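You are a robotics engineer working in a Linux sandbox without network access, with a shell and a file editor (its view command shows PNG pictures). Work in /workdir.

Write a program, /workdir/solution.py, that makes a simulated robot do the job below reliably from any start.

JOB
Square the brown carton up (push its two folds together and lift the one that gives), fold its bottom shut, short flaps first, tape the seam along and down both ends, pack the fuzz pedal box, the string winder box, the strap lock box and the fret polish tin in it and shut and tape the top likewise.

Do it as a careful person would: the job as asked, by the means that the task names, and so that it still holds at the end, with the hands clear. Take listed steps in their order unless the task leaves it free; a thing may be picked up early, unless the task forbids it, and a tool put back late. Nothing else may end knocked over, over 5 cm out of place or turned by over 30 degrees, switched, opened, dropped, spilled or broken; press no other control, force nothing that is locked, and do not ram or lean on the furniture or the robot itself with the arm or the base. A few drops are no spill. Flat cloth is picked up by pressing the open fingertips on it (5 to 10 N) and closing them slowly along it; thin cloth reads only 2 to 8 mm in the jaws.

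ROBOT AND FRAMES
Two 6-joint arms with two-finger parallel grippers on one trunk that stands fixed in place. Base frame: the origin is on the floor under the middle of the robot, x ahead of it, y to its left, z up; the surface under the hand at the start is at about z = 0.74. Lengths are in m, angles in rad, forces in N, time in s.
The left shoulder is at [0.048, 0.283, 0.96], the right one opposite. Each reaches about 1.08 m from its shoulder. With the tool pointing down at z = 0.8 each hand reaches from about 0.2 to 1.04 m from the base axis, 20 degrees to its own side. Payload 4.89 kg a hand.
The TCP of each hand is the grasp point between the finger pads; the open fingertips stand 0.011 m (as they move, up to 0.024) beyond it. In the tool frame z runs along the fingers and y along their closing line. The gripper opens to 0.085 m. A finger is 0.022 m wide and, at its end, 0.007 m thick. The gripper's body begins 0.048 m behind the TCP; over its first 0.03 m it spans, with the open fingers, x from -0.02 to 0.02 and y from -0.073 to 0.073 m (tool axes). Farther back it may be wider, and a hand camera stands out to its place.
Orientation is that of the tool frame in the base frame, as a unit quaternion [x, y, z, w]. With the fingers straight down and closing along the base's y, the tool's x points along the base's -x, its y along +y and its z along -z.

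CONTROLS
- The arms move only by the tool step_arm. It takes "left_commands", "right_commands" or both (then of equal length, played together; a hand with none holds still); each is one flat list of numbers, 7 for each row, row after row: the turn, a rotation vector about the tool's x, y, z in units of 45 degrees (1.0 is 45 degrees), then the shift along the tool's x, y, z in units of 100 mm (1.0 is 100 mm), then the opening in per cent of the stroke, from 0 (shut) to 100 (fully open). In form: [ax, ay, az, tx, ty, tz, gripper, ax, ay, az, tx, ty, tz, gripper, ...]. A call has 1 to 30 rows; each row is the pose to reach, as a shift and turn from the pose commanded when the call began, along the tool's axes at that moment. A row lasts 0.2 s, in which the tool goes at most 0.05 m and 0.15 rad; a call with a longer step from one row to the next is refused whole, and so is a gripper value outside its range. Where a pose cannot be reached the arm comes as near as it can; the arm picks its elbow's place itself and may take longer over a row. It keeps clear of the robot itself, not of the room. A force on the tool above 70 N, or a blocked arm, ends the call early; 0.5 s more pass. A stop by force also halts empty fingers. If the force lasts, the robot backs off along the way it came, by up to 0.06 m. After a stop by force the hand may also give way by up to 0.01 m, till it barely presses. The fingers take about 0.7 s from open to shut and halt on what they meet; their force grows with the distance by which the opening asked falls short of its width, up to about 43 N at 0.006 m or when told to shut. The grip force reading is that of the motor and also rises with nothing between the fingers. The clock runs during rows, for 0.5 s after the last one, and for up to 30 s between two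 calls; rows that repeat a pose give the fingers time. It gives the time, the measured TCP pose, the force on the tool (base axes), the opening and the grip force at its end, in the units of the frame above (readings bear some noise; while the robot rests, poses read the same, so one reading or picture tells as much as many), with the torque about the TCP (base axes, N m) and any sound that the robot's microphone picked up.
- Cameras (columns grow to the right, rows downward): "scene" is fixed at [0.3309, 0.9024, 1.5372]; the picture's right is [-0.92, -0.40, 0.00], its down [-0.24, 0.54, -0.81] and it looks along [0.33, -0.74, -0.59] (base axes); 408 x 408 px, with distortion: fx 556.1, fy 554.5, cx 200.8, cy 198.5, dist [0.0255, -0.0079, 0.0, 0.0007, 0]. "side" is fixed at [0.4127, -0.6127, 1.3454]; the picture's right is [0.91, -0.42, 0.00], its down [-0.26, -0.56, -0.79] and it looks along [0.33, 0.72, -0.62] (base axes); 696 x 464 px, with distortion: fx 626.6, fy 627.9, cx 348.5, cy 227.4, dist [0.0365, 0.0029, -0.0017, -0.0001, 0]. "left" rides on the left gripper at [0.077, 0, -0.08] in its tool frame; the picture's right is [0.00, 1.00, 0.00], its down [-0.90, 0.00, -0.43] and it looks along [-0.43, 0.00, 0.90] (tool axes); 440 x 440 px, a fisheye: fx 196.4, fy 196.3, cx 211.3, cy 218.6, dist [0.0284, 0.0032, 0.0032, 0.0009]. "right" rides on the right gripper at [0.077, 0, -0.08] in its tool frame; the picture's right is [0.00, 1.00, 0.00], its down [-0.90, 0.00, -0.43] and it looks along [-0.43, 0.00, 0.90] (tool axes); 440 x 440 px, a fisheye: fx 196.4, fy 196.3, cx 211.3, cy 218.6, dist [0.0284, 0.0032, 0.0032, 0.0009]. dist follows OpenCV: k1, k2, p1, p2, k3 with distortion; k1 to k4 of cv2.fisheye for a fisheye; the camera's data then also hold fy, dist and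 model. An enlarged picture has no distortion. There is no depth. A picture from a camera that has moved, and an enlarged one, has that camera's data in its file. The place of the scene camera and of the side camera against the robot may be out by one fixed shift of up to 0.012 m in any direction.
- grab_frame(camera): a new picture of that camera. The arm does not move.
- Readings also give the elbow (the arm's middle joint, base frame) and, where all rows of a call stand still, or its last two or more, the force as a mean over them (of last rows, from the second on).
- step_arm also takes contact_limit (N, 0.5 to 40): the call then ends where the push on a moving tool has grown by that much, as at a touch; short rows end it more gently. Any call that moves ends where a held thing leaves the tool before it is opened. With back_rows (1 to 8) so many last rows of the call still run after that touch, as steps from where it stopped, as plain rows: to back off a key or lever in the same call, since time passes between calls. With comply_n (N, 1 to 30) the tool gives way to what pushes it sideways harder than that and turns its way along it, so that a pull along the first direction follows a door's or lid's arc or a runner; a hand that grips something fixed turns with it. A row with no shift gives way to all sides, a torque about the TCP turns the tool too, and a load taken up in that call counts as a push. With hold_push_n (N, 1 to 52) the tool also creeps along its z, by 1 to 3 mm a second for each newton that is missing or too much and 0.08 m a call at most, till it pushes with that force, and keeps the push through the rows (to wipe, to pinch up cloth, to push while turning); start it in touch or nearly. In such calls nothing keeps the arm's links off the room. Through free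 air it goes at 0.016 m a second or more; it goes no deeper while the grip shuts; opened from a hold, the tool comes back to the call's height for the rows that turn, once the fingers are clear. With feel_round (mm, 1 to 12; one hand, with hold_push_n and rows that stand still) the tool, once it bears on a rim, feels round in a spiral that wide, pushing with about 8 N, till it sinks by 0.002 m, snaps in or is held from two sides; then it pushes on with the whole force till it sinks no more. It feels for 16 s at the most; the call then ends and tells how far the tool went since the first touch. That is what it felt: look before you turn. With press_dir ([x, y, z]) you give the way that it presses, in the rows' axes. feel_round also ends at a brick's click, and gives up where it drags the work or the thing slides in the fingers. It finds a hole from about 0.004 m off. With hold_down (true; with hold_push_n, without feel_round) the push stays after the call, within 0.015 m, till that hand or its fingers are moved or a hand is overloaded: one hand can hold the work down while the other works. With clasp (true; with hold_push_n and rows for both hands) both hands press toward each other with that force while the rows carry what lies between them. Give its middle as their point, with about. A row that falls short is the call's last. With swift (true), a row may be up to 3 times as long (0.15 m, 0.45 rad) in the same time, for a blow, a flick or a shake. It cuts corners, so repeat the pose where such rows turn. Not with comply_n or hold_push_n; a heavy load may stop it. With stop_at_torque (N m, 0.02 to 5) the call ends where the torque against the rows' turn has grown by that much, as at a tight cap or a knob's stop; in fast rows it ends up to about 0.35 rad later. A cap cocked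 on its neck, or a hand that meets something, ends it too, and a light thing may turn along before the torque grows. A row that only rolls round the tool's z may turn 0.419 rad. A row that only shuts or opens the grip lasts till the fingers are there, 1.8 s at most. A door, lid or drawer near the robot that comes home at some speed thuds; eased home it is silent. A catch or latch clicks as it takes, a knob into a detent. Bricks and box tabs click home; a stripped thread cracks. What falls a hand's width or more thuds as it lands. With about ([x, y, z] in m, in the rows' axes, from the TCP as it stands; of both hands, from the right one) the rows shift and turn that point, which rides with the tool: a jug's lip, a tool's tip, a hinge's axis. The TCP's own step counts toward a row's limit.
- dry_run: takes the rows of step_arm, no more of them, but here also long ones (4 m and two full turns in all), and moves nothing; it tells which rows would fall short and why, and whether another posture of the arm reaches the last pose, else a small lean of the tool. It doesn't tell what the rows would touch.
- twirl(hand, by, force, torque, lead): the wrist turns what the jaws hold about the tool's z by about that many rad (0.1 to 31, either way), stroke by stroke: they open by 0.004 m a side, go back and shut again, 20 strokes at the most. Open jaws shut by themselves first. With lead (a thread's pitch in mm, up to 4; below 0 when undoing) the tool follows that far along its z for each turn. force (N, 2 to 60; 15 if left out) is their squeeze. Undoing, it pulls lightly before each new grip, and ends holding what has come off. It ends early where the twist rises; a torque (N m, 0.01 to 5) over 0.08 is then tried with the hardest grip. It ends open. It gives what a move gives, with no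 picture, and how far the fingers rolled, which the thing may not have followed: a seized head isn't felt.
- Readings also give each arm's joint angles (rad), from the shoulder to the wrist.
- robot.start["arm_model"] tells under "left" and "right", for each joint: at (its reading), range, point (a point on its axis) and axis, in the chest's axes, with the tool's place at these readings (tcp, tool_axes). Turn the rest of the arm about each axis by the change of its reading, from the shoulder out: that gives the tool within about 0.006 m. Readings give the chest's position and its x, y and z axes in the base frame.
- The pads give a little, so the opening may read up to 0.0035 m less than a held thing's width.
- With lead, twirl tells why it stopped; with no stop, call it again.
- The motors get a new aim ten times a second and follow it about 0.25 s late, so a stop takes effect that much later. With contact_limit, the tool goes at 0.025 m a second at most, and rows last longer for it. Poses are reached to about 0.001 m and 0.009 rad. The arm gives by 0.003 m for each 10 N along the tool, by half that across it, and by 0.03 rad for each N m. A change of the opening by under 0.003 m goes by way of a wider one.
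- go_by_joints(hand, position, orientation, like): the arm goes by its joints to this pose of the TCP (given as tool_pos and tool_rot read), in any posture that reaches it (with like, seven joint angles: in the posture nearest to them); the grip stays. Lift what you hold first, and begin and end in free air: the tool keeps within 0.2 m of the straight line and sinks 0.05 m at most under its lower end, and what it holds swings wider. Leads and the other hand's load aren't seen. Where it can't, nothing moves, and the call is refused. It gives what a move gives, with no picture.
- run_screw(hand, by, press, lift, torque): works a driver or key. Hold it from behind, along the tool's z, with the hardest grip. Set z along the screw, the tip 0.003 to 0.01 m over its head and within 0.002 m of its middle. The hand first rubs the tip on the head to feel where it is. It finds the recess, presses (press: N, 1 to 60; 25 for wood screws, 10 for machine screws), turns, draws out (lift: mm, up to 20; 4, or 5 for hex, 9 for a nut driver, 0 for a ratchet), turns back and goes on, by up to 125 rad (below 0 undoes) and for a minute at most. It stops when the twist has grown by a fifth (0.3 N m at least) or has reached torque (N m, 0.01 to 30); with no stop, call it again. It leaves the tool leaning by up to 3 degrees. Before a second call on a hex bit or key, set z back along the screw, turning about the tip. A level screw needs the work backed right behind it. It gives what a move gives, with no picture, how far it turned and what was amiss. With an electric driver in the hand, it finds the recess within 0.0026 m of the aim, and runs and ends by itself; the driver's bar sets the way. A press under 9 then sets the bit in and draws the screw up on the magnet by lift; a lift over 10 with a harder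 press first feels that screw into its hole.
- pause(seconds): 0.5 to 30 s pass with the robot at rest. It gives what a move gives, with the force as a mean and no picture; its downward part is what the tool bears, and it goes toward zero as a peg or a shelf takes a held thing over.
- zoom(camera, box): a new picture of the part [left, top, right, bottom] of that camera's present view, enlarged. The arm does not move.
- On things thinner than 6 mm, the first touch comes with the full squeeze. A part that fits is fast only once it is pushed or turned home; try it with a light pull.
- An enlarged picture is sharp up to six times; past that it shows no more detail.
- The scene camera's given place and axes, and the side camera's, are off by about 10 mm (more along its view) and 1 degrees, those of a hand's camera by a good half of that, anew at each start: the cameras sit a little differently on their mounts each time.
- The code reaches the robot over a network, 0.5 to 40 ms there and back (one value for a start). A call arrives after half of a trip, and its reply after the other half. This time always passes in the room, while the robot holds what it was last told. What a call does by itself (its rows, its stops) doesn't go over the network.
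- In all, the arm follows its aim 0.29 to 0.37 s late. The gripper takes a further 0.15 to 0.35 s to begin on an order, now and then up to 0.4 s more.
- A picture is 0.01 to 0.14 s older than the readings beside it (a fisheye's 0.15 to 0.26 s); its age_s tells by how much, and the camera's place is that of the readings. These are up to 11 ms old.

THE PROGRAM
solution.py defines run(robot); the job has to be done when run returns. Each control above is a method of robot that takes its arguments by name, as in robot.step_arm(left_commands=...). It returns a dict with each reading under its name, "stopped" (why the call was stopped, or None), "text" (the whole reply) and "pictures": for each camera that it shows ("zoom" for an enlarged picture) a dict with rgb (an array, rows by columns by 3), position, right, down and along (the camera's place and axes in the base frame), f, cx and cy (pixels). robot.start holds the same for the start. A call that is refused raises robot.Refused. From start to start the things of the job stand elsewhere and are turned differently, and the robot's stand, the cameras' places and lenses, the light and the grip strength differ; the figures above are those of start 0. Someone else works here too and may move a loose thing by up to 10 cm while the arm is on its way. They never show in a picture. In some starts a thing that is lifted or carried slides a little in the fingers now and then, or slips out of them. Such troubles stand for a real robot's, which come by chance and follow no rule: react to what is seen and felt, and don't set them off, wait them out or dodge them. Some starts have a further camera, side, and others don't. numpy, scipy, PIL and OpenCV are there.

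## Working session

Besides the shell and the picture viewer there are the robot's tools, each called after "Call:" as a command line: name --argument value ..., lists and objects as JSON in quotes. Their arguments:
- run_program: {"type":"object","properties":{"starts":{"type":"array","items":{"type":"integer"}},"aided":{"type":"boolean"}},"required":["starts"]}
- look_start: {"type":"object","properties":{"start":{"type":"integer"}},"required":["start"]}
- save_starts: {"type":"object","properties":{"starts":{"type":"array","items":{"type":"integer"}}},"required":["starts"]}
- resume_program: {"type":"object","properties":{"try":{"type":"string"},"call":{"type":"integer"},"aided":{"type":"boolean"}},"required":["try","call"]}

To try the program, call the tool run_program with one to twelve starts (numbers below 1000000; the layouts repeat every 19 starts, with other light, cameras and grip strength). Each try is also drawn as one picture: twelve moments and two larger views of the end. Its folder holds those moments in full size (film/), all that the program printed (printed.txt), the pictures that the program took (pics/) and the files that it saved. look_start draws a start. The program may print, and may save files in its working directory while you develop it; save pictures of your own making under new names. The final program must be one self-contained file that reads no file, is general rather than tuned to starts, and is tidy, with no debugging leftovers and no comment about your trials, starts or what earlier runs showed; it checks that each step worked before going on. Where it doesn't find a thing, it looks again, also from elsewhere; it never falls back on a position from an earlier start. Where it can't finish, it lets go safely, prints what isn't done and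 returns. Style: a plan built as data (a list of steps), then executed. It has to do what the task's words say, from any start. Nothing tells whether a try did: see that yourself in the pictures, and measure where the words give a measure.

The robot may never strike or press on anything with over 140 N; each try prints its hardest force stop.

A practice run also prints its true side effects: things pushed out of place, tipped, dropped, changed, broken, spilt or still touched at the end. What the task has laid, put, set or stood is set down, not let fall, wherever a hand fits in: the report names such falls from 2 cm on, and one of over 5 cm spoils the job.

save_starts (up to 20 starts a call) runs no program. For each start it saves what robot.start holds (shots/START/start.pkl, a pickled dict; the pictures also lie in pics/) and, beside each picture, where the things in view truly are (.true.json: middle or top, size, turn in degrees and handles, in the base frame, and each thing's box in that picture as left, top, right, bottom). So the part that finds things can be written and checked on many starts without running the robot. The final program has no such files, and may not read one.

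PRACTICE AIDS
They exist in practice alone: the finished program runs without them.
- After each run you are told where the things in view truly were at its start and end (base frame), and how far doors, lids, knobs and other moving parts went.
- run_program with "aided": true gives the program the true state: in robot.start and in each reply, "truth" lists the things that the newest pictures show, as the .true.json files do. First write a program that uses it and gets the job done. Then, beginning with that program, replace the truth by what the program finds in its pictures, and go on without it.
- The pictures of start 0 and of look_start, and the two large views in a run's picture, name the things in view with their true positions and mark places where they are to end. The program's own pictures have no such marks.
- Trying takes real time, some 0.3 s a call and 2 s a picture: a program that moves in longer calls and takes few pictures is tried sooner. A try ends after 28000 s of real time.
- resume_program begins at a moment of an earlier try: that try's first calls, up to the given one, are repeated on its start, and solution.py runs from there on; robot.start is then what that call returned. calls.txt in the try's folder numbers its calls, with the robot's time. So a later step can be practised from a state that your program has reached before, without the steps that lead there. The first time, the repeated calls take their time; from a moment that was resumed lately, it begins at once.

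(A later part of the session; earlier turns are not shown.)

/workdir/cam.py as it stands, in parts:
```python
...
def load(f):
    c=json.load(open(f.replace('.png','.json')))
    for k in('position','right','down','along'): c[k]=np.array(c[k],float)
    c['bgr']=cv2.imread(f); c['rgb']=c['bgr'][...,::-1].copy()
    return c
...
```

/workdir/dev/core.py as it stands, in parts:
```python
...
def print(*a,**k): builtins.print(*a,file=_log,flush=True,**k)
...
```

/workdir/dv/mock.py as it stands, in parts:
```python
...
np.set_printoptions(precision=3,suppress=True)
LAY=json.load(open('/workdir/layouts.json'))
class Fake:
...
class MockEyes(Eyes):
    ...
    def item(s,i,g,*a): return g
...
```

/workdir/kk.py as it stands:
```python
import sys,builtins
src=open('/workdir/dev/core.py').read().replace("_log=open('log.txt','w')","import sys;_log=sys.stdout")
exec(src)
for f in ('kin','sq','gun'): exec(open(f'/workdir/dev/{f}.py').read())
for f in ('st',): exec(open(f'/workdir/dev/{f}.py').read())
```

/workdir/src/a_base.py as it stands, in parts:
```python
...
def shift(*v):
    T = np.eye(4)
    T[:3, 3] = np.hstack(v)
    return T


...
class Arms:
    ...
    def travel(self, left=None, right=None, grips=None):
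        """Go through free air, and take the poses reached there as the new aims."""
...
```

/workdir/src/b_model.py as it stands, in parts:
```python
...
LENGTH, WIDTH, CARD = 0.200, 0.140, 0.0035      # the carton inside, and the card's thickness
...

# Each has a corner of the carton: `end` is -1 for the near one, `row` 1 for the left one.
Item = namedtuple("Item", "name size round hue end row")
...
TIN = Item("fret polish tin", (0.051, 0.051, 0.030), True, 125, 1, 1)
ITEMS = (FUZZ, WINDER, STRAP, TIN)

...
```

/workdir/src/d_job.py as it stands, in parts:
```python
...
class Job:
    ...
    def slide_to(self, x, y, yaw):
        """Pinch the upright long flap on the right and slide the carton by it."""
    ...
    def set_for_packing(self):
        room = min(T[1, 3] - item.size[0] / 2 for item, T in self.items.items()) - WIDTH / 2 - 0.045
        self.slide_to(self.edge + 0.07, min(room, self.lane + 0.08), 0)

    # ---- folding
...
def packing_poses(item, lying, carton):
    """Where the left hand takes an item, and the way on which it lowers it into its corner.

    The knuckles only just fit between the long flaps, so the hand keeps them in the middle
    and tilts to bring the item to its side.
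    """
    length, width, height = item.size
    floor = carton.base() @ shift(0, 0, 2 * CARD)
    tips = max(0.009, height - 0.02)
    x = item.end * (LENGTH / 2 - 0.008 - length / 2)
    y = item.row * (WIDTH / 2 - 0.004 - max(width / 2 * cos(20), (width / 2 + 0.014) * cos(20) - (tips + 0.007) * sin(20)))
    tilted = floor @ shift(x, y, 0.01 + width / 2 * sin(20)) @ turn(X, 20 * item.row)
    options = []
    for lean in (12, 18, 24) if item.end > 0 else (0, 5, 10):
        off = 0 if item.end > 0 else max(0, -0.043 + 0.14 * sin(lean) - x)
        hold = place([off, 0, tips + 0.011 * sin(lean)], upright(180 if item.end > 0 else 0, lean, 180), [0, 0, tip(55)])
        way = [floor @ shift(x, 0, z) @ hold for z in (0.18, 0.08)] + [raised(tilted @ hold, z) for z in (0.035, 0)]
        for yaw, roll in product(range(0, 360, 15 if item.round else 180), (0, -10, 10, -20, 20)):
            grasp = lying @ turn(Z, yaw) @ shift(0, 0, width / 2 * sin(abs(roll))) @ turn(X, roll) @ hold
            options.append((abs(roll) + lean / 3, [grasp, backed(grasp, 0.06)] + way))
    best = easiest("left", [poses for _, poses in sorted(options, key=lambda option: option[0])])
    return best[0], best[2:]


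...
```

View /workdir/v/a.png

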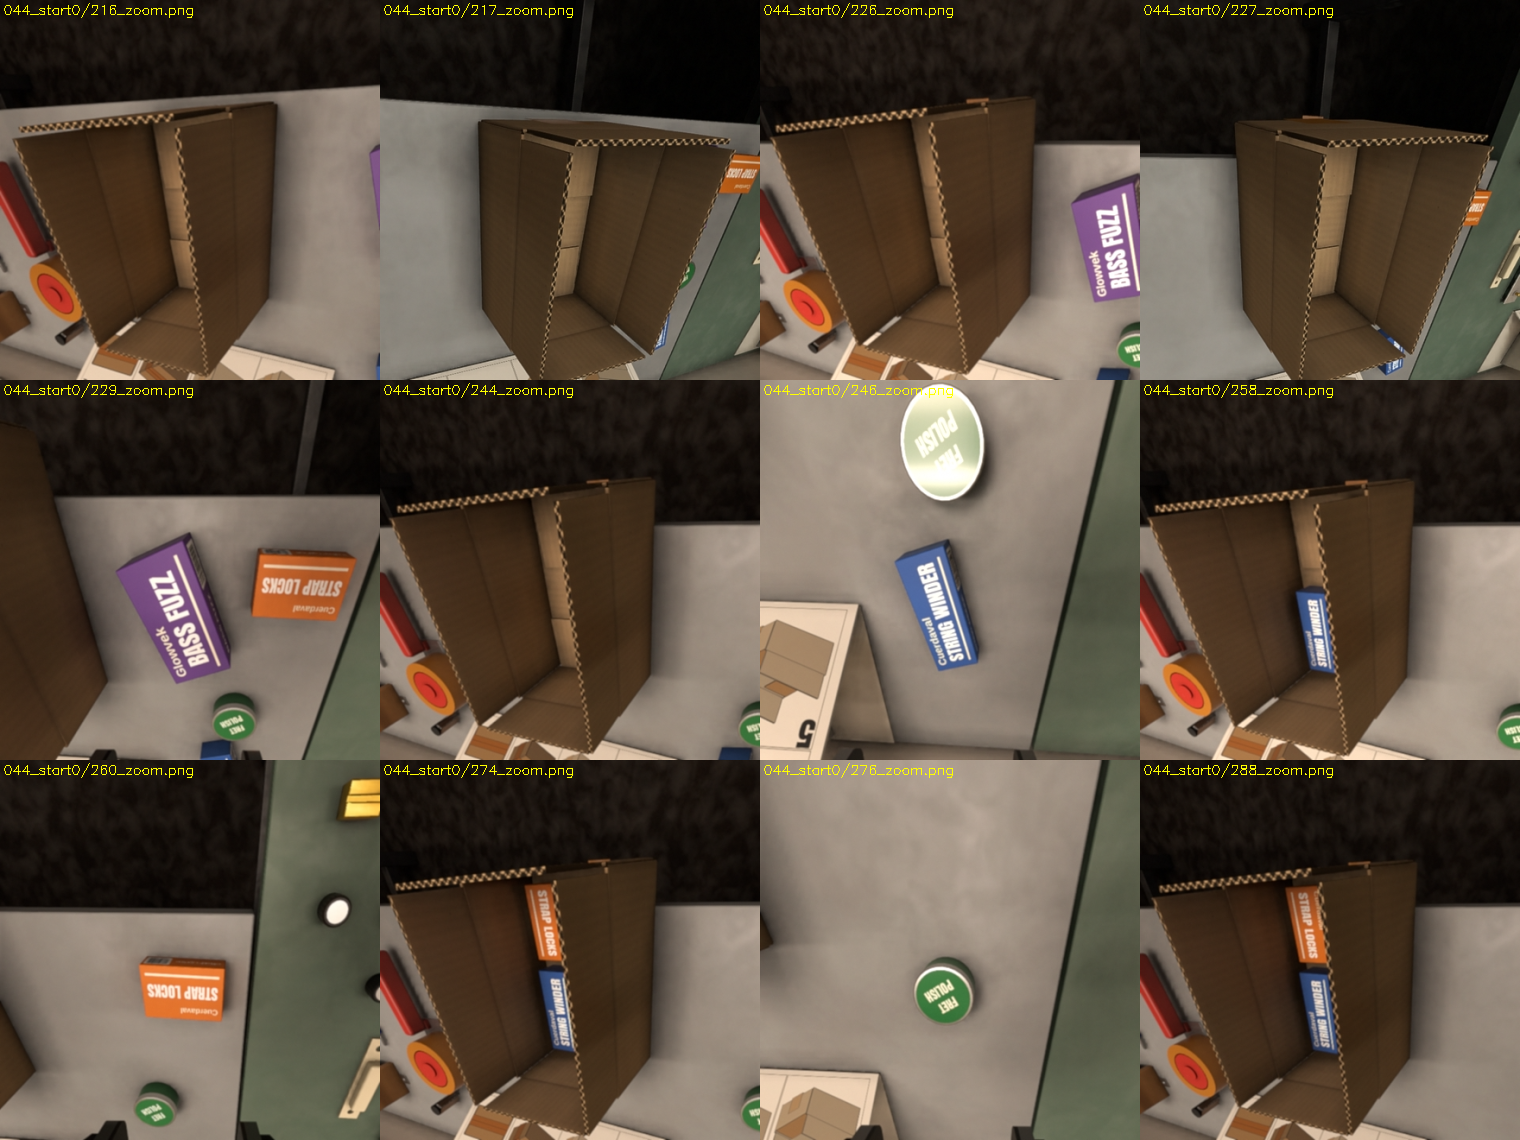

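```bash
cd /workdir && python3 - <<'E'
s=open('src/b_model.py').read()
a=s.index('# Each has a corner'); b=s.index('ITEMS = (')
s=s[:a]+'''# Each has its place in the carton: `x` along the seam, in the left (1) or the right (-1) row.
Item = namedtuple("Item", "name size round hue x row")
FUZZ = Item("fuzz pedal box", (0.105, 0.055, 0.042), False, 280, 0.040, 1)
WINDER = Item("string winder box", (0.100, 0.040, 0.030), False, 212, 0.042, -1)
STRAP = Item("strap lock box", (0.070, 0.046, 0.026), False, 22, -0.054, -1)
TIN = Item("fret polish tin", (0.051, 0.051, 0.030), True, 125, -0.045, 1)
'''+s[b:]
open('src/b_model.py','w').write(s)
s=open('src/d_job.py').read()
s=s.replace("    x = item.end * (LENGTH / 2 - 0.008 - length / 2)\n","    x, far = item.x, item.x > 0\n")
s=s.replace("(12, 18, 24) if item.end > 0 else (0, 5, 10)","(12, 18, 24) if far else (0,) if item.round else (0, 5)").replace("0 if item.end > 0 else max","0 if far else max").replace("180 if item.end > 0 else 0","180 * far")
s=s.replace("    length, width, height = item.size\n    floor","    _, width, height = item.size\n    floor")
open('src/d_job.py','w').write(s)
E
python3 dv/mock.py all d 16,17,18,19 | sed -E 's/31[0-9]l:link\/C[0-9]+\+[0-9] ?//g' | grep "l:"
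```

```text
 0 16 pack the fuzz peda 314l:w3/r.pad+19 315l:w3/r.pad+18 316l:w3/r.pad+17 317l:w3/r.pad+19
 0 19 pack the fret poli 314l:w3/r.pad+18 315l:w3/r.pad+17 316l:w3/r.pad+18 317l:w3/r.pad+18
 1 16 pack the fuzz peda 314l:w3/r.pad+19 315l:w3/r.pad+17 316l:w3/r.pad+16 317l:w3/r.pad+19 317l:w3/r.link+20
 1 17 pack the string wi 311l:pad/green-12 312l:pad/green-1 
 1 18 pack the strap loc 311l:pad/green-1 312l:pad/green-0
 1 19 pack the fret poli 314l:w3/r.pad+18 315l:w3/r.pad+17 316l:w3/r.pad+18 317l:w3/r.pad+18
 2 16 pack the fuzz peda 311l:pad/green-1 314l:w3/r.pad+19 315l:w3/r.pad+17 316l:w3/r.pad+16 317l:w3/r.pad+19 317l:w3/r.link+20
 2 18 pack the strap loc 310l:cam/C7-2 311l:cam/C7-2 312l:cam/C7-2
 2 19 pack the fret poli 314l:w3/r.pad+18 315l:w3/r.pad+17 316l:w3/r.pad+17 317l:w3/r.pad+18
 3 16 pack the fuzz peda 314l:w3/r.pad+20 315l:w3/r.pad+18 316l:w3/r.pad+17 317l:w3/r.pad+20
 3 19 pack the fret poli 314l:w3/r.pad+18 315l:w3/r.pad+18 316l:w3/r.pad+18 317l:w3/r.pad+18
 4 16 pack the fuzz peda 314l:w3/r.pad+19 315l:w3/r.pad+17 316l:w3/r.pad+16 317l:w3/r.pad+19 317l:w3/r.link+20
 4 19 pack the fret poli 314l:w3/r.pad+18 315l:w3/r.pad+17 316l:w3/r.pad+18 317l:w3/r.pad+18
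 5 16 pack the fuzz peda 314l:w3/r.pad+19 315l:w3/r.pad+17 316l:w3/r.pad+16 317l:w3/r.pad+19 317l:w3/r.link+19
 5 18 pack the strap loc 311l:pad/green-7 312l:pad/green-2
 5 19 pack the fret poli 314l:w3/r.pad+17 315l:w3/r.pad+17 316l:w3/r.pad+17 317l:w3/r.pad+17 317l:w3/r.link+20
 6 16 pack the fuzz peda 314l:w3/r.pad+19 315l:w3/r.pad+17 316l:w3/r.pad+16 317l:w3/r.pad+19 317l:w3/r.link+19
 6 19 pack the fret poli 314l:w3/r.pad+17 315l:w3/r.pad+17 316l:w3/r.pad+17 317l:w3/r.pad+17 317l:w3/r.link+20
 7 16 pack the fuzz peda 314l:w3/r.pad+20 315l:w3/r.pad+18 316l:w3/r.pad+17 317l:w3/r.pad+20
 7 19 pack the fret poli 314l:w3/r.pad+18 315l:w3/r.pad+18 316l:w3/r.pad+18 317l:w3/r.pad+18
 8 16 pack the fuzz peda 314l:w3/r.pad+19 315l:w3/r.pad+18 316l:w3/r.pad+17 317l:w3/r.pad+19
 8 19 pack the fret poli 314l:w3/r.pad+18 315l:w3/r.pad+17 316l:w3/r.pad+18 317l:w3/r.pad+18
 9 16 pack the fuzz peda 314l:w3/r.pad+19 315l:w3/r.pad+18 316l:w3/r.pad+17 317l:w3/r.pad+19 317l:w3/r.link+20
 9 18 pack the strap loc 311l:pad/green-14 312l:pad/green-2
 9 19 pack the fret poli 314l:w3/r.pad+18 315l:w3/r.pad+17 316l:w3/r.pad+18 317l:w3/r.pad+18
10 16 pack the fuzz peda 314l:w3/r.pad+20 315l:w3/r.pad+18 316l:w3/r.pad+17 317l:w3/r.pad+20
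10 18 pack the strap loc 311l:pad/green-7 312l:pad/green-2
10 19 pack the fret poli 314l:w3/r.pad+18 315l:w3/r.pad+17 316l:w3/r.pad+18 317l:w3/r.pad+18
11 16 pack the fuzz peda 314l:w3/r.pad+20 315l:w3/r.pad+18 316l:w3/r.pad+17 317l:w3/r.pad+20
11 18 pack the strap loc 311l:pad/green-3 312l:pad/green-2
11 19 pack the fret poli 314l:w3/r.pad+18 315l:w3/r.pad+17 316l:w3/r.pad+18 317l:w3/r.pad+18
12 19 pack the fret poli 314l:w3/r.pad+18 315l:w3/r.pad+17 316l:w3/r.pad+17 317l:w3/r.pad+18
13 16 pack the fuzz peda 314l:w3/r.pad+19 315l:w3/r.pad+17 316l:w3/r.pad+16 317l:w3/r.pad+19 317l:w3/r.link+20
13 18 pack the strap loc 311l:pad/green-7 312l:pad/green-2
13 19 pack the fret poli 314l:w3/r.pad+18 315l:w3/r.pad+17 316l:w3/r.pad+17 317l:w3/r.pad+18
14 16 pack the fuzz peda 314l:w3/r.pad+20 315l:w3/r.pad+18 316l:w3/r.pad+17 317l:w3/r.pad+20
14 19 pack the fret poli 314l:w3/r.pad+18 315l:w3/r.pad+18 316l:w3/r.pad+18 317l:w3/r.pad+18
15 16 pack the fuzz peda 314l:w3/r.pad+19 315l:w3/r.pad+17 316l:w3/r.pad+16 317l:w3/r.pad+19 317l:w3/r.link+20
15 19 pack the fret poli 314l:w3/r.pad+18 315l:w3/r.pad+17 316l:w3/r.pad+18 317l:w3/r.pad+18
16 16 pack the fuzz peda 314l:w3/r.pad+19 315l:w3/r.pad+18 316l:w3/r.pad+17 317l:w3/r.pad+19
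16 19 pack the fret poli 314l:w3/r.pad+18 315l:w3/r.pad+17 316l:w3/r.pad+18 317l:w3/r.pad+18
17 18 pack the strap loc 311l:pad/green-13 312l:pad/green-2
17 19 pack the fret poli 314l:reach-9 314l:w3/r.pad+18 315l:reach-4 315l:w3/r.pad+17 316l:reach-4 316l:w3/r.pad+18 317l:reach-9 317l:w3/r.pad+18
18 16 pack the fuzz peda 314l:w3/r.pad+18 315l:w3/r.pad+17 316l:w3/r.pad+16 317l:w3/r.pad+18 317l:w3/r.link+19
18 18 pack the strap loc 311l:pad/green-7 312l:pad/green-2
18 19 pack the fret poli 314l:w3/r.pad+17 315l:w3/r.pad+16 316l:w3/r.pad+17 317l:w3/r.pad+17 317l:w3/r.link+20
```

```bash
cd /workdir && grep -n "green" geo.py; python3 - <<'E'
import json
L=json.load(open('/workdir/layouts.json'))
for i,l in enumerate(L):
    dx,dy=l['off']; print(i,' '.join(f"{k[:5]}({l[k][0]-dx:.2f},{l[k][1]-dy:.3f},{l[k][2]%180:.0f})" for k in l if len(k)>5))
s=open('src/d_job.py').read()
s=s.replace('''        self.slide_to(self.edge + 0.07, min(room, self.lane + 0.08), 0)
''','''        self.slide_to(np.clip(0.67, self.edge + 0.05, self.edge + 0.1), min(room, self.lane + 0.08), 0)
        self.arms.travel(right=shift(0, -0.12, 0) @ self.arms.aim["right"])
''')
open('src/d_job.py','w').write(s)
E
./mk 26 44 15
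```

```text
59:    return dict(bench=box(R,[.6,-1.2,.70],[1.15,.295,.74]),green=box(R,[.24,.295,.7],[1.15,1,.76]),
0 fuzz (0.68,0.146,21) strin(0.90,0.191,16) strap(0.66,0.241,88) fret (0.80,0.198,120)
1 fuzz (0.70,0.162,100) strin(0.85,0.297,164) strap(0.74,0.294,81) fret (0.82,0.220,75)
2 fuzz (0.88,0.291,153) strin(0.84,0.170,102) strap(0.70,0.175,63) fret (0.96,0.189,63)
3 fuzz (0.70,0.140,0) strin(0.81,0.126,90) strap(0.89,0.224,130) fret (0.63,0.252,150)
4 fuzz (0.70,0.141,162) strin(0.87,0.181,79) strap(0.64,0.270,57) fret (0.76,0.232,10)
5 fuzz (0.70,0.140,0) strin(0.90,0.185,103) strap(0.70,0.278,76) fret (0.81,0.196,125)
6 fuzz (0.70,0.140,0) strin(0.87,0.255,74) strap(0.69,0.275,23) fret (0.79,0.225,90)
7 fuzz (0.68,0.159,82) strin(0.92,0.226,176) strap(0.77,0.165,72) fret (0.81,0.255,1)
8 fuzz (0.66,0.126,24) strin(0.80,0.217,17) strap(0.70,0.270,99) fret (0.91,0.231,33)
9 fuzz (0.71,0.159,159) strin(0.86,0.159,167) strap(0.64,0.287,117) fret (0.83,0.267,97)
10 fuzz (0.70,0.140,0) strin(0.84,0.140,0) strap(0.69,0.296,23) fret (0.87,0.249,24)
11 fuzz (0.70,0.140,0) strin(0.89,0.210,7) strap(0.65,0.275,95) fret (0.77,0.254,144)
12 fuzz (0.79,0.138,165) strin(0.83,0.269,63) strap(0.67,0.229,48) fret (0.95,0.205,91)
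13 fuzz (0.73,0.170,17) strin(0.88,0.190,150) strap(0.66,0.294,160) fret (0.78,0.270,142)
14 fuzz (0.70,0.163,174) strin(0.90,0.174,31) strap(0.70,0.280,90) fret (0.79,0.258,103)
15 fuzz (0.70,0.140,0) strin(0.91,0.157,164) strap(0.70,0.208,6) fret (0.81,0.247,48)
16 fuzz (0.74,0.135,4) strin(0.92,0.221,58) strap(0.68,0.217,19) fret (0.80,0.240,4)
17 fuzz (0.67,0.158,178) strin(0.86,0.193,18) strap(0.65,0.281,113) fret (0.75,0.240,148)
18 fuzz (0.69,0.168,27) strin(0.84,0.131,3) strap(0.68,0.295,36) fret (0.86,0.221,171)
resume 044_start0 call 173
```

Call:
resume_program --try "044_start0" --call 173 --aided true

```text
start 0: the program ran to its end; ended at 946 s after 150 calls; force stops 0; side effects: none; picture: runs/045_start0/film.png
truly, at the start (base frame, m): brown carton middle [0.763, -0.03, 0.742], turned -90.0 degrees; fuzz pedal box middle [0.68, 0.146, 0.761], turned -159.0 degrees; brown carton inside top [0.718, -0.03, 0.813], turned -90.0 degrees; string winder box middle [0.904, 0.191, 0.755], turned -164.0 degrees; strap lock box middle [0.656, 0.241, 0.753], turned -92.0 degrees; fret polish tin middle [0.8, 0.198, 0.755], turned -60.0 degrees; bridge saddle middle [0.54, 0.355, 0.749], turned -90.0 degrees; brown carton back bottom flap middle [0.677, -0.17, 0.751], turned to 0.0 degrees (shut 90.0, open 0.0); bass knob middle [0.596, 0.355, 0.749], turned -90.0 degrees; brown carton right bottom flap middle [0.681, -0.2, 0.744], turned to -0.0 degrees (shut 90.0, open 0.0); brown carton back wall middle [0.763, -0.17, 0.751], turned to 178.0 degrees (shut 90.0, open 0.0); brown carton right wall middle [0.763, -0.2, 0.744], turned to 2.0 degrees (shut 90.0, open 0.0); bridge saddle middle [0.54, 0.41, 0.749], turned -90.0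 degrees; bridge thumb nut middle [0.596, 0.41, 0.75], turned -90.0 degrees; bass knob middle [0.652, 0.41, 0.749], turned -90.0 degrees; red tape gun middle [0.809, -0.373, 0.769], turned 5.0 degrees
truly, at the end (base frame, m): brown carton middle [0.717, -0.136, 0.792], turned 168.0 degrees; fuzz pedal box middle [0.774, -0.031, 0.768], turned -12.0 degrees; brown carton inside top [0.732, -0.066, 0.748], turned 168.0 degrees; string winder box middle [0.763, -0.11, 0.762], turned 167.0 degrees; strap lock box middle [0.663, -0.097, 0.76], turned -16.0 degrees; fret polish tin middle [0.692, -0.026, 0.762], turned -12.0 degrees; red tape gun middle [0.809, -0.374, 0.769], turned 4.0 degrees; blue patch lead middle [0.707, -0.585, 0.743]; blue patch plug middle [0.814, -0.563, 0.746], turned -90.0 degrees; blue patch plug middle [0.814, -0.607, 0.746], turned -90.0 degrees; brown carton back top flap middle [0.734, -0.029, 0.843], turned to 90.3 degrees (shut 90.0, open 0.0); brown carton right top flap middle [0.665, -0.049, 0.839], turned to 90.0 degrees (shut 90.0, open 0.0); brown carton back wall middle [0.742, 0.006, 0.792], turned to 92.5 degrees (shut 90.0, open 0.0); white patch plug middle [0.814, -0.657, 0.746], turned -90.0 degrees; white patch lead middle [0.707, -0.68, 0.743]; brown carton front top flap middle [0.724, -0.101, 0.843], turned to 90.2 degrees (shut 90.0, open 0.0)
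truly, parts that move: brown carton back bottom flap turns from 90 (shut) to 0 (open) degrees: 0 at the start, 0 to 90.3 on the way, 90 at the end; brown carton right bottom flap turns from 90 (shut) to 0 (open) degrees: -0 at the start, -0 to 90 on the way, 89.7 at the end; brown carton back wall turns from 90 (shut) to 0 (open) degrees: 178 at the start, 92.4 to 178 on the way, 92.5 at the end; brown carton right wall turns from 90 (shut) to 0 (open) degrees: 2 at the start, 2 to 87.6 on the way, 87.5 at the end; brown carton left bottom flap turns from 90 (shut) to 0 (open) degrees: 88.3 at the start, 88.3 to 90 on the way, 89.7 at the end; brown carton front top flap turns from 90 (shut) to 0 (open) degrees: 0.5 at the start, -1.3 to 90.3 on the way, 90.2 at the end; brown carton front bottom flap turns from 90 (shut) to 0 (open) degrees: 44.1 at the start, 44.1 to 90.3 on the way, 90 at the end; brown carton left wall turns from 90 (shut) to 0 (open) degrees: 87.6 at the start, 87.5 to 87.6 on the way, 87.5 at the end
```

```bash
cd /workdir && V="rip|inspec|GUESS|touch$" ./lg 8 4 380 | cut -c1-130
```

```text
runs/045_start0 323 946.2 s step_arm
== 15 slide it toward the things to pack (0 s)
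[174] slide_:165 r(713,-137,952) F(-0.1,-0.4,-0.2) g39
[175] slide_:166 r(712,-138,902) F(0.5,0.2,0.2) g39
[176] slide_:167 r(712,-137,902) F(0.1,0.2,0.1) g3
[177] slide_:168 r(671,-94,902) F(0.2,-0.4,1.4) g3
[178] slide_:169 r(671,-94,901) F(0.0,-0.1,0.4) g26
[179] slide_:170 r(671,-94,951) F(0.1,-0.4,0.5) g26
   TRUE  bottom 669,-22 y0.2 s-2.3 f(0,0,1,0) rms0.5 tilt90 low{'l': 90.0, 'r': 90.1, 'n': 89.7}
[183] set_fo:179 r(644,-303,1063) F(0.2,-0.3,-0.1) g26
== 16 pack the fuzz pedal box (29 s)
[184] pack:306 l(675,171,943) F(0.0,0.0,-0.1) g51
[186] pack:310 l(696,152,974) F(0.6,0.2,-0.8) g79
[187] pack:310 l(698,151,843) F(0.3,-0.0,-0.7) g79
[188] pack:311 l(682,148,785) F(-0.4,0.0,-0.3) g79
[189] pack:312 l(682,148,786) F(0.2,0.0,0.2) g55
[190] pack:313 l(681,148,836) F(0.3,0.7,-1.4) g55
[191] pack:314 l(703,-22,974) F(1.1,-0.4,-1.7) g55
[192] pack:314 l(702,-21,972) F(0.1,0.2,-2.0) g55
[193] pack:315 l(705,1,808) F(0.3,-0.3,-1.6) g55
[194] pack:316 l(704,0,800) F(-0.7,-0.9,-1.4) g55
[195] pack:317 l(704,0,800) F(0.3,0.5,-0.2) g61
[196] pack:318 l(704,-21,972) F(0.0,0.6,0.3) g61
   TRUE  bottom 670,-23 y-0.3 s-2.4 f(0,0,-2,-1) rms0.3 tilt90 low{'l': 90.0, 'n': 89.7}
     in: fuzz p (36,31,28) y0 t0
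== 17 pack the string winder box (86 s)
[199] pack:306 l(894,215,948) F(0.2,0.1,0.1) g61
[201] pack:310 l(888,189,832) F(0.0,0.2,-0.1) g64
[202] pack:311 l(900,188,771) F(-1.4,0.7,0.0) g64
[203] pack:312 l(900,188,771) F(-0.1,-0.0,0.1) g39
[204] pack:313 l(899,187,822) F(0.8,-0.4,-0.7) g39
[205] pack:314 l(708,-24,958) F(0.2,-0.0,-0.6) g39
[206] pack:315 l(708,-52,795) F(0.1,-1.6,1.9) g39
[207] pack:316 l(707,-51,794) F(0.2,0.1,0.6) g39
[208] pack:317 l(707,-51,794) F(0.1,0.1,-0.1) g46
[209] pack:318 l(707,-23,961) F(0.1,0.1,-1.1) g46
   TRUE  bottom 669,-26 y0.4 s-2.0 f(0,0,-1,-1) rms0.5 tilt90 low{'l': 90.0, 'n': 89.7, 'f': 89.7}
     in: fuzz p (36,43,28) y-0 t0
     in: string (43,-36,22) y-0 t0
== 18 pack the strap lock box (124 s)
[212] pack:306 l(652,265,943) F(-0.1,-0.2,-0.1) g46
[214] pack:310 l(654,233,829) F(0.4,-0.2,-0.3) g70
[215] pack:311 l(656,226,770) F(0.1,0.1,0.0) g70
[216] pack:312 l(656,226,770) F(0.0,0.1,0.1) g46
[217] pack:313 l(657,230,819) F(-0.1,-0.1,0.3) g46
[218] pack:314 l(638,58,974) F(1.2,-1.0,-0.6) g46
[219] pack:314 l(629,-27,958) F(-0.0,0.1,-0.8) g46
[220] pack:315 l(626,-52,792) F(0.3,0.0,-0.8) g46
[221] pack:316 l(626,-52,783) F(0.6,-0.6,0.5) g46
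[222] pack:317 l(626,-52,783) F(0.1,-0.1,0.0) g52
[223] pack:318 l(626,-24,956) F(0.2,0.1,0.6) g52
   TRUE  bottom 669,-27 y0.8 s-2.5 f(0,0,-1,-1) rms0.3 tilt90 low{'l': 90.0, 'n': 89.7, 'f': 89.7}
     in: fuzz p (37,43,28) y0 t0
     in: string (42,-36,22) y0 t0
     in: strap  (-57,-33,20) y0 t0
== 19 pack the fret polish tin (168 s)
[227] pack:306 l(794,223,942) F(0.1,0.1,0.1) g52
[229] pack:310 l(803,196,832) F(0.1,-0.3,-0.4) g75
[230] pack:310 l(803,196,832) F(0.3,0.0,-0.2) g75
[231] pack:311 l(801,197,770) F(-0.6,0.3,-1.0) g75
[232] pack:312 l(801,197,770) F(-0.0,-0.0,0.1) g51
[233] pack:313 l(800,197,819) F(0.8,-0.3,-0.6) g51
[234] pack:314 l(701,68,972) F(1.1,0.0,-0.4) g51
[235] pack:314 l(626,-28,956) F(-0.0,0.0,-0.6) g51
[236] pack:315 l(625,-2,794) F(0.2,-0.2,-0.8) g51
[237] pack:316 l(625,-3,785) F(0.3,-0.2,-0.5) g51
[238] pack:317 l(625,-3,785) F(0.0,0.2,0.1) g57
[239] pack:318 l(624,-26,958) F(-0.5,0.0,0.6) g57
   TRUE  bottom 668,-25 y-0.3 s-2.3 f(0,0,-1,-1) rms0.4 tilt90 low{'l': 90.0, 'n': 89.7}
     in: fuzz p (37,43,28) y0 t0
     in: string (42,-36,22) y0 t0
     in: strap  (-57,-46,20) y-3 t0
     in: fret p (-44,30,22) y1 t0
== 20 turn the carton for taping (213 s)
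[243] slide_:165 r(671,-98,952) F(0.1,-0.3,0.2) g38
[244] slide_:166 r(670,-98,903) F(-0.6,-0.6,0.0) g38
[245] slide_:167 r(670,-98,903) F(0.1,0.2,-0.0) g4
[246] slide_:168 r(711,-136,904) F(-1.5,0.5,0.9) g4
[247] slide_:169 r(711,-136,902) F(-0.2,0.0,0.3) g26
[248] slide_:170 r(710,-136,953) F(0.0,-1.2,-0.4) g26
   TRUE  bottom 725,-64 y-12.6 s-2.3 f(0,0,-1,-1) rms0.6 tilt90 low{'r': 90.0, 'l': 90.0, 'n': 89.7}
     in: fuzz p (36,43,28) y-0 t0
     in: string (42,-36,22) y-0 t0
     in: strap  (-57,-45,20) y-3 t0
     in: fret p (-45,31,22) y1 t0
== 21 fold the far short flap of the top (231 s)
[252] ride:187 r(821,-86,951) F(0.3,0.0,-0.1) g0
[253] ride:188 r(822,-85,934) F(0.8,-0.1,1.3) g0
[254] ride:190 r(767,-76,838) F(-1.8,1.8,1.7) g0
[255] ride:190 r(767,-76,838) F(-1.4,1.3,1.6) g0
[256] fold_s:195 r(766,-75,917) F(-0.7,0.2,0.2) g0
   TRUE  bottom 730,-65 y-12.2 s-2.2 f(0,62,-1,-1) rms0.3 tilt90 low{'r': 90.0, 'l': 90.0, 'n': 89.7}
     in: fuzz p (36,42,28) y0 t0
     in: string (42,-36,22) y0 t0
     in: strap  (-58,-45,20) y-4 t0
     in: fret p (-45,31,22) y0 t0
== 22 fold the near short flap of the top (255 s)
[260] ride:187 r(629,-43,949) F(0.2,-0.1,-0.1) g0
[261] ride:188 r(629,-44,934) F(0.0,-1.2,0.9) g0
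[262] ride:190 r(685,-54,843) F(3.2,-1.2,2.1) g0
[263] ride:190 r(684,-54,843) F(2.2,-1.4,2.0) g0
[264] fold_s:195 r(682,-53,922) F(0.0,0.1,-0.1) g0
   TRUE  bottom 728,-65 y-12.5 s-2.6 f(62,62,-1,-1) rms0.4 tilt90 low{'r': 90.0, 'l': 90.0, 'n': 89.7}
     in: fuzz p (36,42,28) y1 t0
     in: string (42,-37,22) y-0 t0
     in: strap  (-58,-46,20) y-3 t0
     in: fret p (-45,30,22) y1 t0
== 23 fold the long flaps of the top (279 s)
[268] fold_l:202 r(720,-106,912) F(-0.2,0.1,-0.3) g85
[269] fold_l:203 r(721,-105,849) F(0.9,-1.6,3.7) g85
[270] ride:187 l(746,20,951) F(0.3,-0.9,-0.8) g0
[271] ride:187 l(746,20,951) F(0.1,0.1,0.3) g0
[272] ride:188 l(743,15,937) F(-0.1,-0.6,0.3) g0
[273] ride:190 l(734,-29,873) F(-0.5,-2.5,6.4) g0
[274] fold_l:206 l(734,-29,870) F(-1.0,-2.8,10.2) g0
[275] fold_l:207 r(720,-105,958) F(-0.5,-0.4,0.9) g85
[276] ride:187 r(713,-153,953) F(-0.1,0.0,-0.1) g0
[277] ride:188 r(714,-146,936) F(0.8,0.0,-0.2) g0
[278] ride:190 r(728,-85,873) F(1.1,1.9,4.4) g0
[279] fold_l:209 l(733,11,924) F(-0.3,0.2,-0.9) g0 r(728,-127,930) F(-0.6,0.4,0.7) g0
   TRUE  bottom 728,-65 y-12.5 s-2.6 f(89,88,53,43) rms0.4 tilt90 low{'l': 90.0, 'r': 90.0, 'n': 89.7}
     in: fuzz p (36,43,28) y1 t0
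     in: string (42,-36,22) y-0 t0
     in: strap  (-58,-46,20) y-3 t0
     in: fret p (-45,30,22) y1 t0
== 24 take the tape gun (340 s)
[284] take_g:216 r(788,-376,990) F(0.2,-0.3,-0.2) g69
[286] take_g:220 r(696,-401,822) F(0.1,0.1,-0.1) g69
[287] take_g:221 r(744,-395,772) F(-0.5,0.3,0.0) g69
[288] take_g:222 r(744,-395,772) F(-0.1,0.1,0.0) g22
[289] take_g:224 r(742,-397,833) F(0.7,0.5,-3.5) g22
== 25 tape the top (354 s)
[290] tape:260 l(670,-53,938) F(-0.0,0.1,0.1) g58
[291] tape:261 l(670,-52,871) F(1.2,-2.4,8.2) g59
[292] tape:262 l(670,-51,865) F(-0.1,1.0,21.4) g59
[293] tape:264 r(844,-93,1104) F(-0.4,0.7,-4.6) g22
[294] tape:264 r(844,-93,1103) F(0.3,-0.1,-4.0) g22
[296] tape:266 r(842,-91,1002) F(0.2,0.1,-4.3) g22
[297] tape:267 r(826,-90,1003) F(2.0,0.3,-3.3) g22
   settle (0.6,0.0,0.0)
[298] roll:242 r(820,-89,1001) F(4.2,-0.8,-3.9) g22
   roller (113.8,-1.6,-50.3)
[299] roll:242 r(813,-87,1037) F(4.0,-0.8,-4.4) g22
   roller (112.7,-1.2,-13.7)
[300] tape:272 r(785,-81,1063) F(1.1,0.1,2.8) g22
[301] roll:242 r(784,-81,1063) F(1.1,-0.1,4.1) g22
   roller (91.6,-2.2,13.3)
[302] roll:242 r(791,-82,1066) F(1.9,0.2,6.0) g22
   roller (49.4,-2.2,14.0)
[303] roll:242 r(761,-76,1064) F(0.8,-0.3,3.6) g22
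   roller (-0.5,-2.7,14.2)
   settle (0.0,0.0,2.2)
[304] tape:279 l(664,-51,868) F(-0.5,-0.6,-0.7) g60
    >> stopped in row 4 (left hand): the held thing left the tool; the commanded pose is now the measured one
[305] tape:279 l(658,-52,899) F(1.2,-0.3,0.8) g58
[306] tape:279 l(658,-52,899) F(0.1,-0.3,0.1) g58
[307] tape:280 l(741,0,883) F(0.4,-0.3,-0.3) g0
[308] tape:282 l(741,1,869) F(-0.4,-0.9,1.4) g0
[309] tape:283 l(741,2,868) F(-4.2,0.2,22.0) g0
[310] roll:242 r(676,-57,1066) F(1.4,-1.2,5.6) g22
   roller (-49.3,-2.5,11.5)
[311] roll:242 r(577,-35,1055) F(0.9,-0.5,5.0) g22
   roller (-91.8,-2.4,10.6)
[312] tape:286 r(468,-10,980) F(-2.3,0.4,-4.6) g22
[313] roll:242 r(471,-10,984) F(-5.7,0.7,-4.0) g22
   roller (-116.8,-2.4,-10.0)
[314] roll:242 r(472,-11,937) F(-5.9,1.2,-3.6) g22
   roller (-116.4,-1.6,-57.2)
[315] tape:293 r(491,-16,955) F(-2.3,0.7,-4.2) g22
[316] tape:293 r(503,-18,963) F(-2.9,1.2,-4.1) g22
    >> heard: snap
[317] tape:296 r(496,-16,1101) F(0.1,0.8,-4.5) g22
[318] tape:297 l(740,21,907) F(-0.0,-0.1,-0.3) g0 r(496,-16,1100) F(0.1,-0.1,-4.0) g22
[319] tape:299 l(702,95,1065) F(-0.1,0.1,0.1) g0
== 26 put the tape gun back (510 s)
[320] put_gu:229 r(742,-394,786) F(0.5,0.2,-4.2) g22
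[321] put_gu:230 r(744,-397,772) F(0.1,0.7,-1.6) g22
[322] put_gu:231 r(744,-397,772) F(-0.0,-0.2,-0.4) g60
[323] put_gu:232 r(695,-400,820) F(-0.7,0.3,-0.3) g60
== end (522 s)
```

```bash
cd /workdir; ls; ls src dv runs | head -100; wc -l src/*.py dv/*.py; cat mk; cat lg
```

```text
__pycache__
cam.py
dev
dv
geo.py
kk.py
lay.py
layouts.json
lg
lib0.py
m1.py
mk
mont.py
ortho.py
ov.py
pics
runs
shots
show
solution.py
src
start0
tr.py
v
dv:
harness.py
mock.py
x1.py
x2.py

runs:
002_start0
003_start0
004_start0
005_start0
006_start0
007_start0
008_start0
008_start5
008_start9
009_start0
010_start0
011_start0
012_start0
013_start0
014_start0
015_start0
016_start0
017_start0
018_start0
019_start0
020_start0
021_start0
022_start0
023_start0
024_start0
025_start0
026_start0
027_start0
028_start0
029_start0
030_start0
031_start0
032_start0
033_start0
034_start0
035_start0
035_start11
035_start3
035_start5
035_start9
036_start0
037_start0
038_start0
039_start0
040_start0
041_start0
042_start0
043_start0
044_start0
045_start0

src:
a_base.py
b_model.py
c_eyes.py
d_job.py
  273 src/a_base.py
  123 src/b_model.py
   43 src/c_eyes.py
  378 src/d_job.py
  124 dv/harness.py
   84 dv/mock.py
   20 dv/x1.py
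   27 dv/x2.py
 1072 total
#!/usr/bin/env python3
"""mk [LAST [RUN STEP]]: build a development solution.py; mk final: the plain one"""
import sys,glob,pickle,base64,os,py_compile
os.chdir('/workdir'); a=sys.argv[1:]
parts=[open(f'src/{f}.py').read() for f in('a_base','b_model','c_eyes','d_job')]; s=''.join(parts)
if a[:1]!=['final']:
    j0=''.join(parts[:3]).count('\n')+1; state=''
    if len(a)>1:
        d=glob.glob(f'runs/{int(a[1]):03d}_*')[0]; raw=open(f'{d}/state_{int(a[2]):02d}.pkl','rb').read(); state=base64.b64encode(raw).decode()
        print('resume',os.path.basename(d),'call',pickle.loads(raw)['n'])
    s+=open('dv/harness.py').read()+f"JOB0,JOB1={j0},{j0+parts[3].count(chr(10))}\nLAST={a[0] if a else 99}\nSTATE='{state}'\nLAYS={open('layouts.json').read()}\n"
    if os.environ.get('X'): s+=open(os.environ['X']).read()
open('solution.py','w').write(s); py_compile.compile('solution.py',doraise=True)
#!/bin/bash
# lg [npics] [cols] [height]: log of the last run and a montage of its last pictures (G=glob)
cd /workdir; d=$(ls -d runs/* | tail -1); echo $d $(tail -1 $d/calls.txt); cut -c1-${W:-200} $d/log.txt | sed 's/red tape gun.*//' | grep -vE "${V:-^$}"
[ -n "$1" ] && python3 mont.py v/a.png ${2:-4} ${3:-320} $(ls $d/pics/*.png | grep -E "${G:-.}" | tail -$1); true
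```

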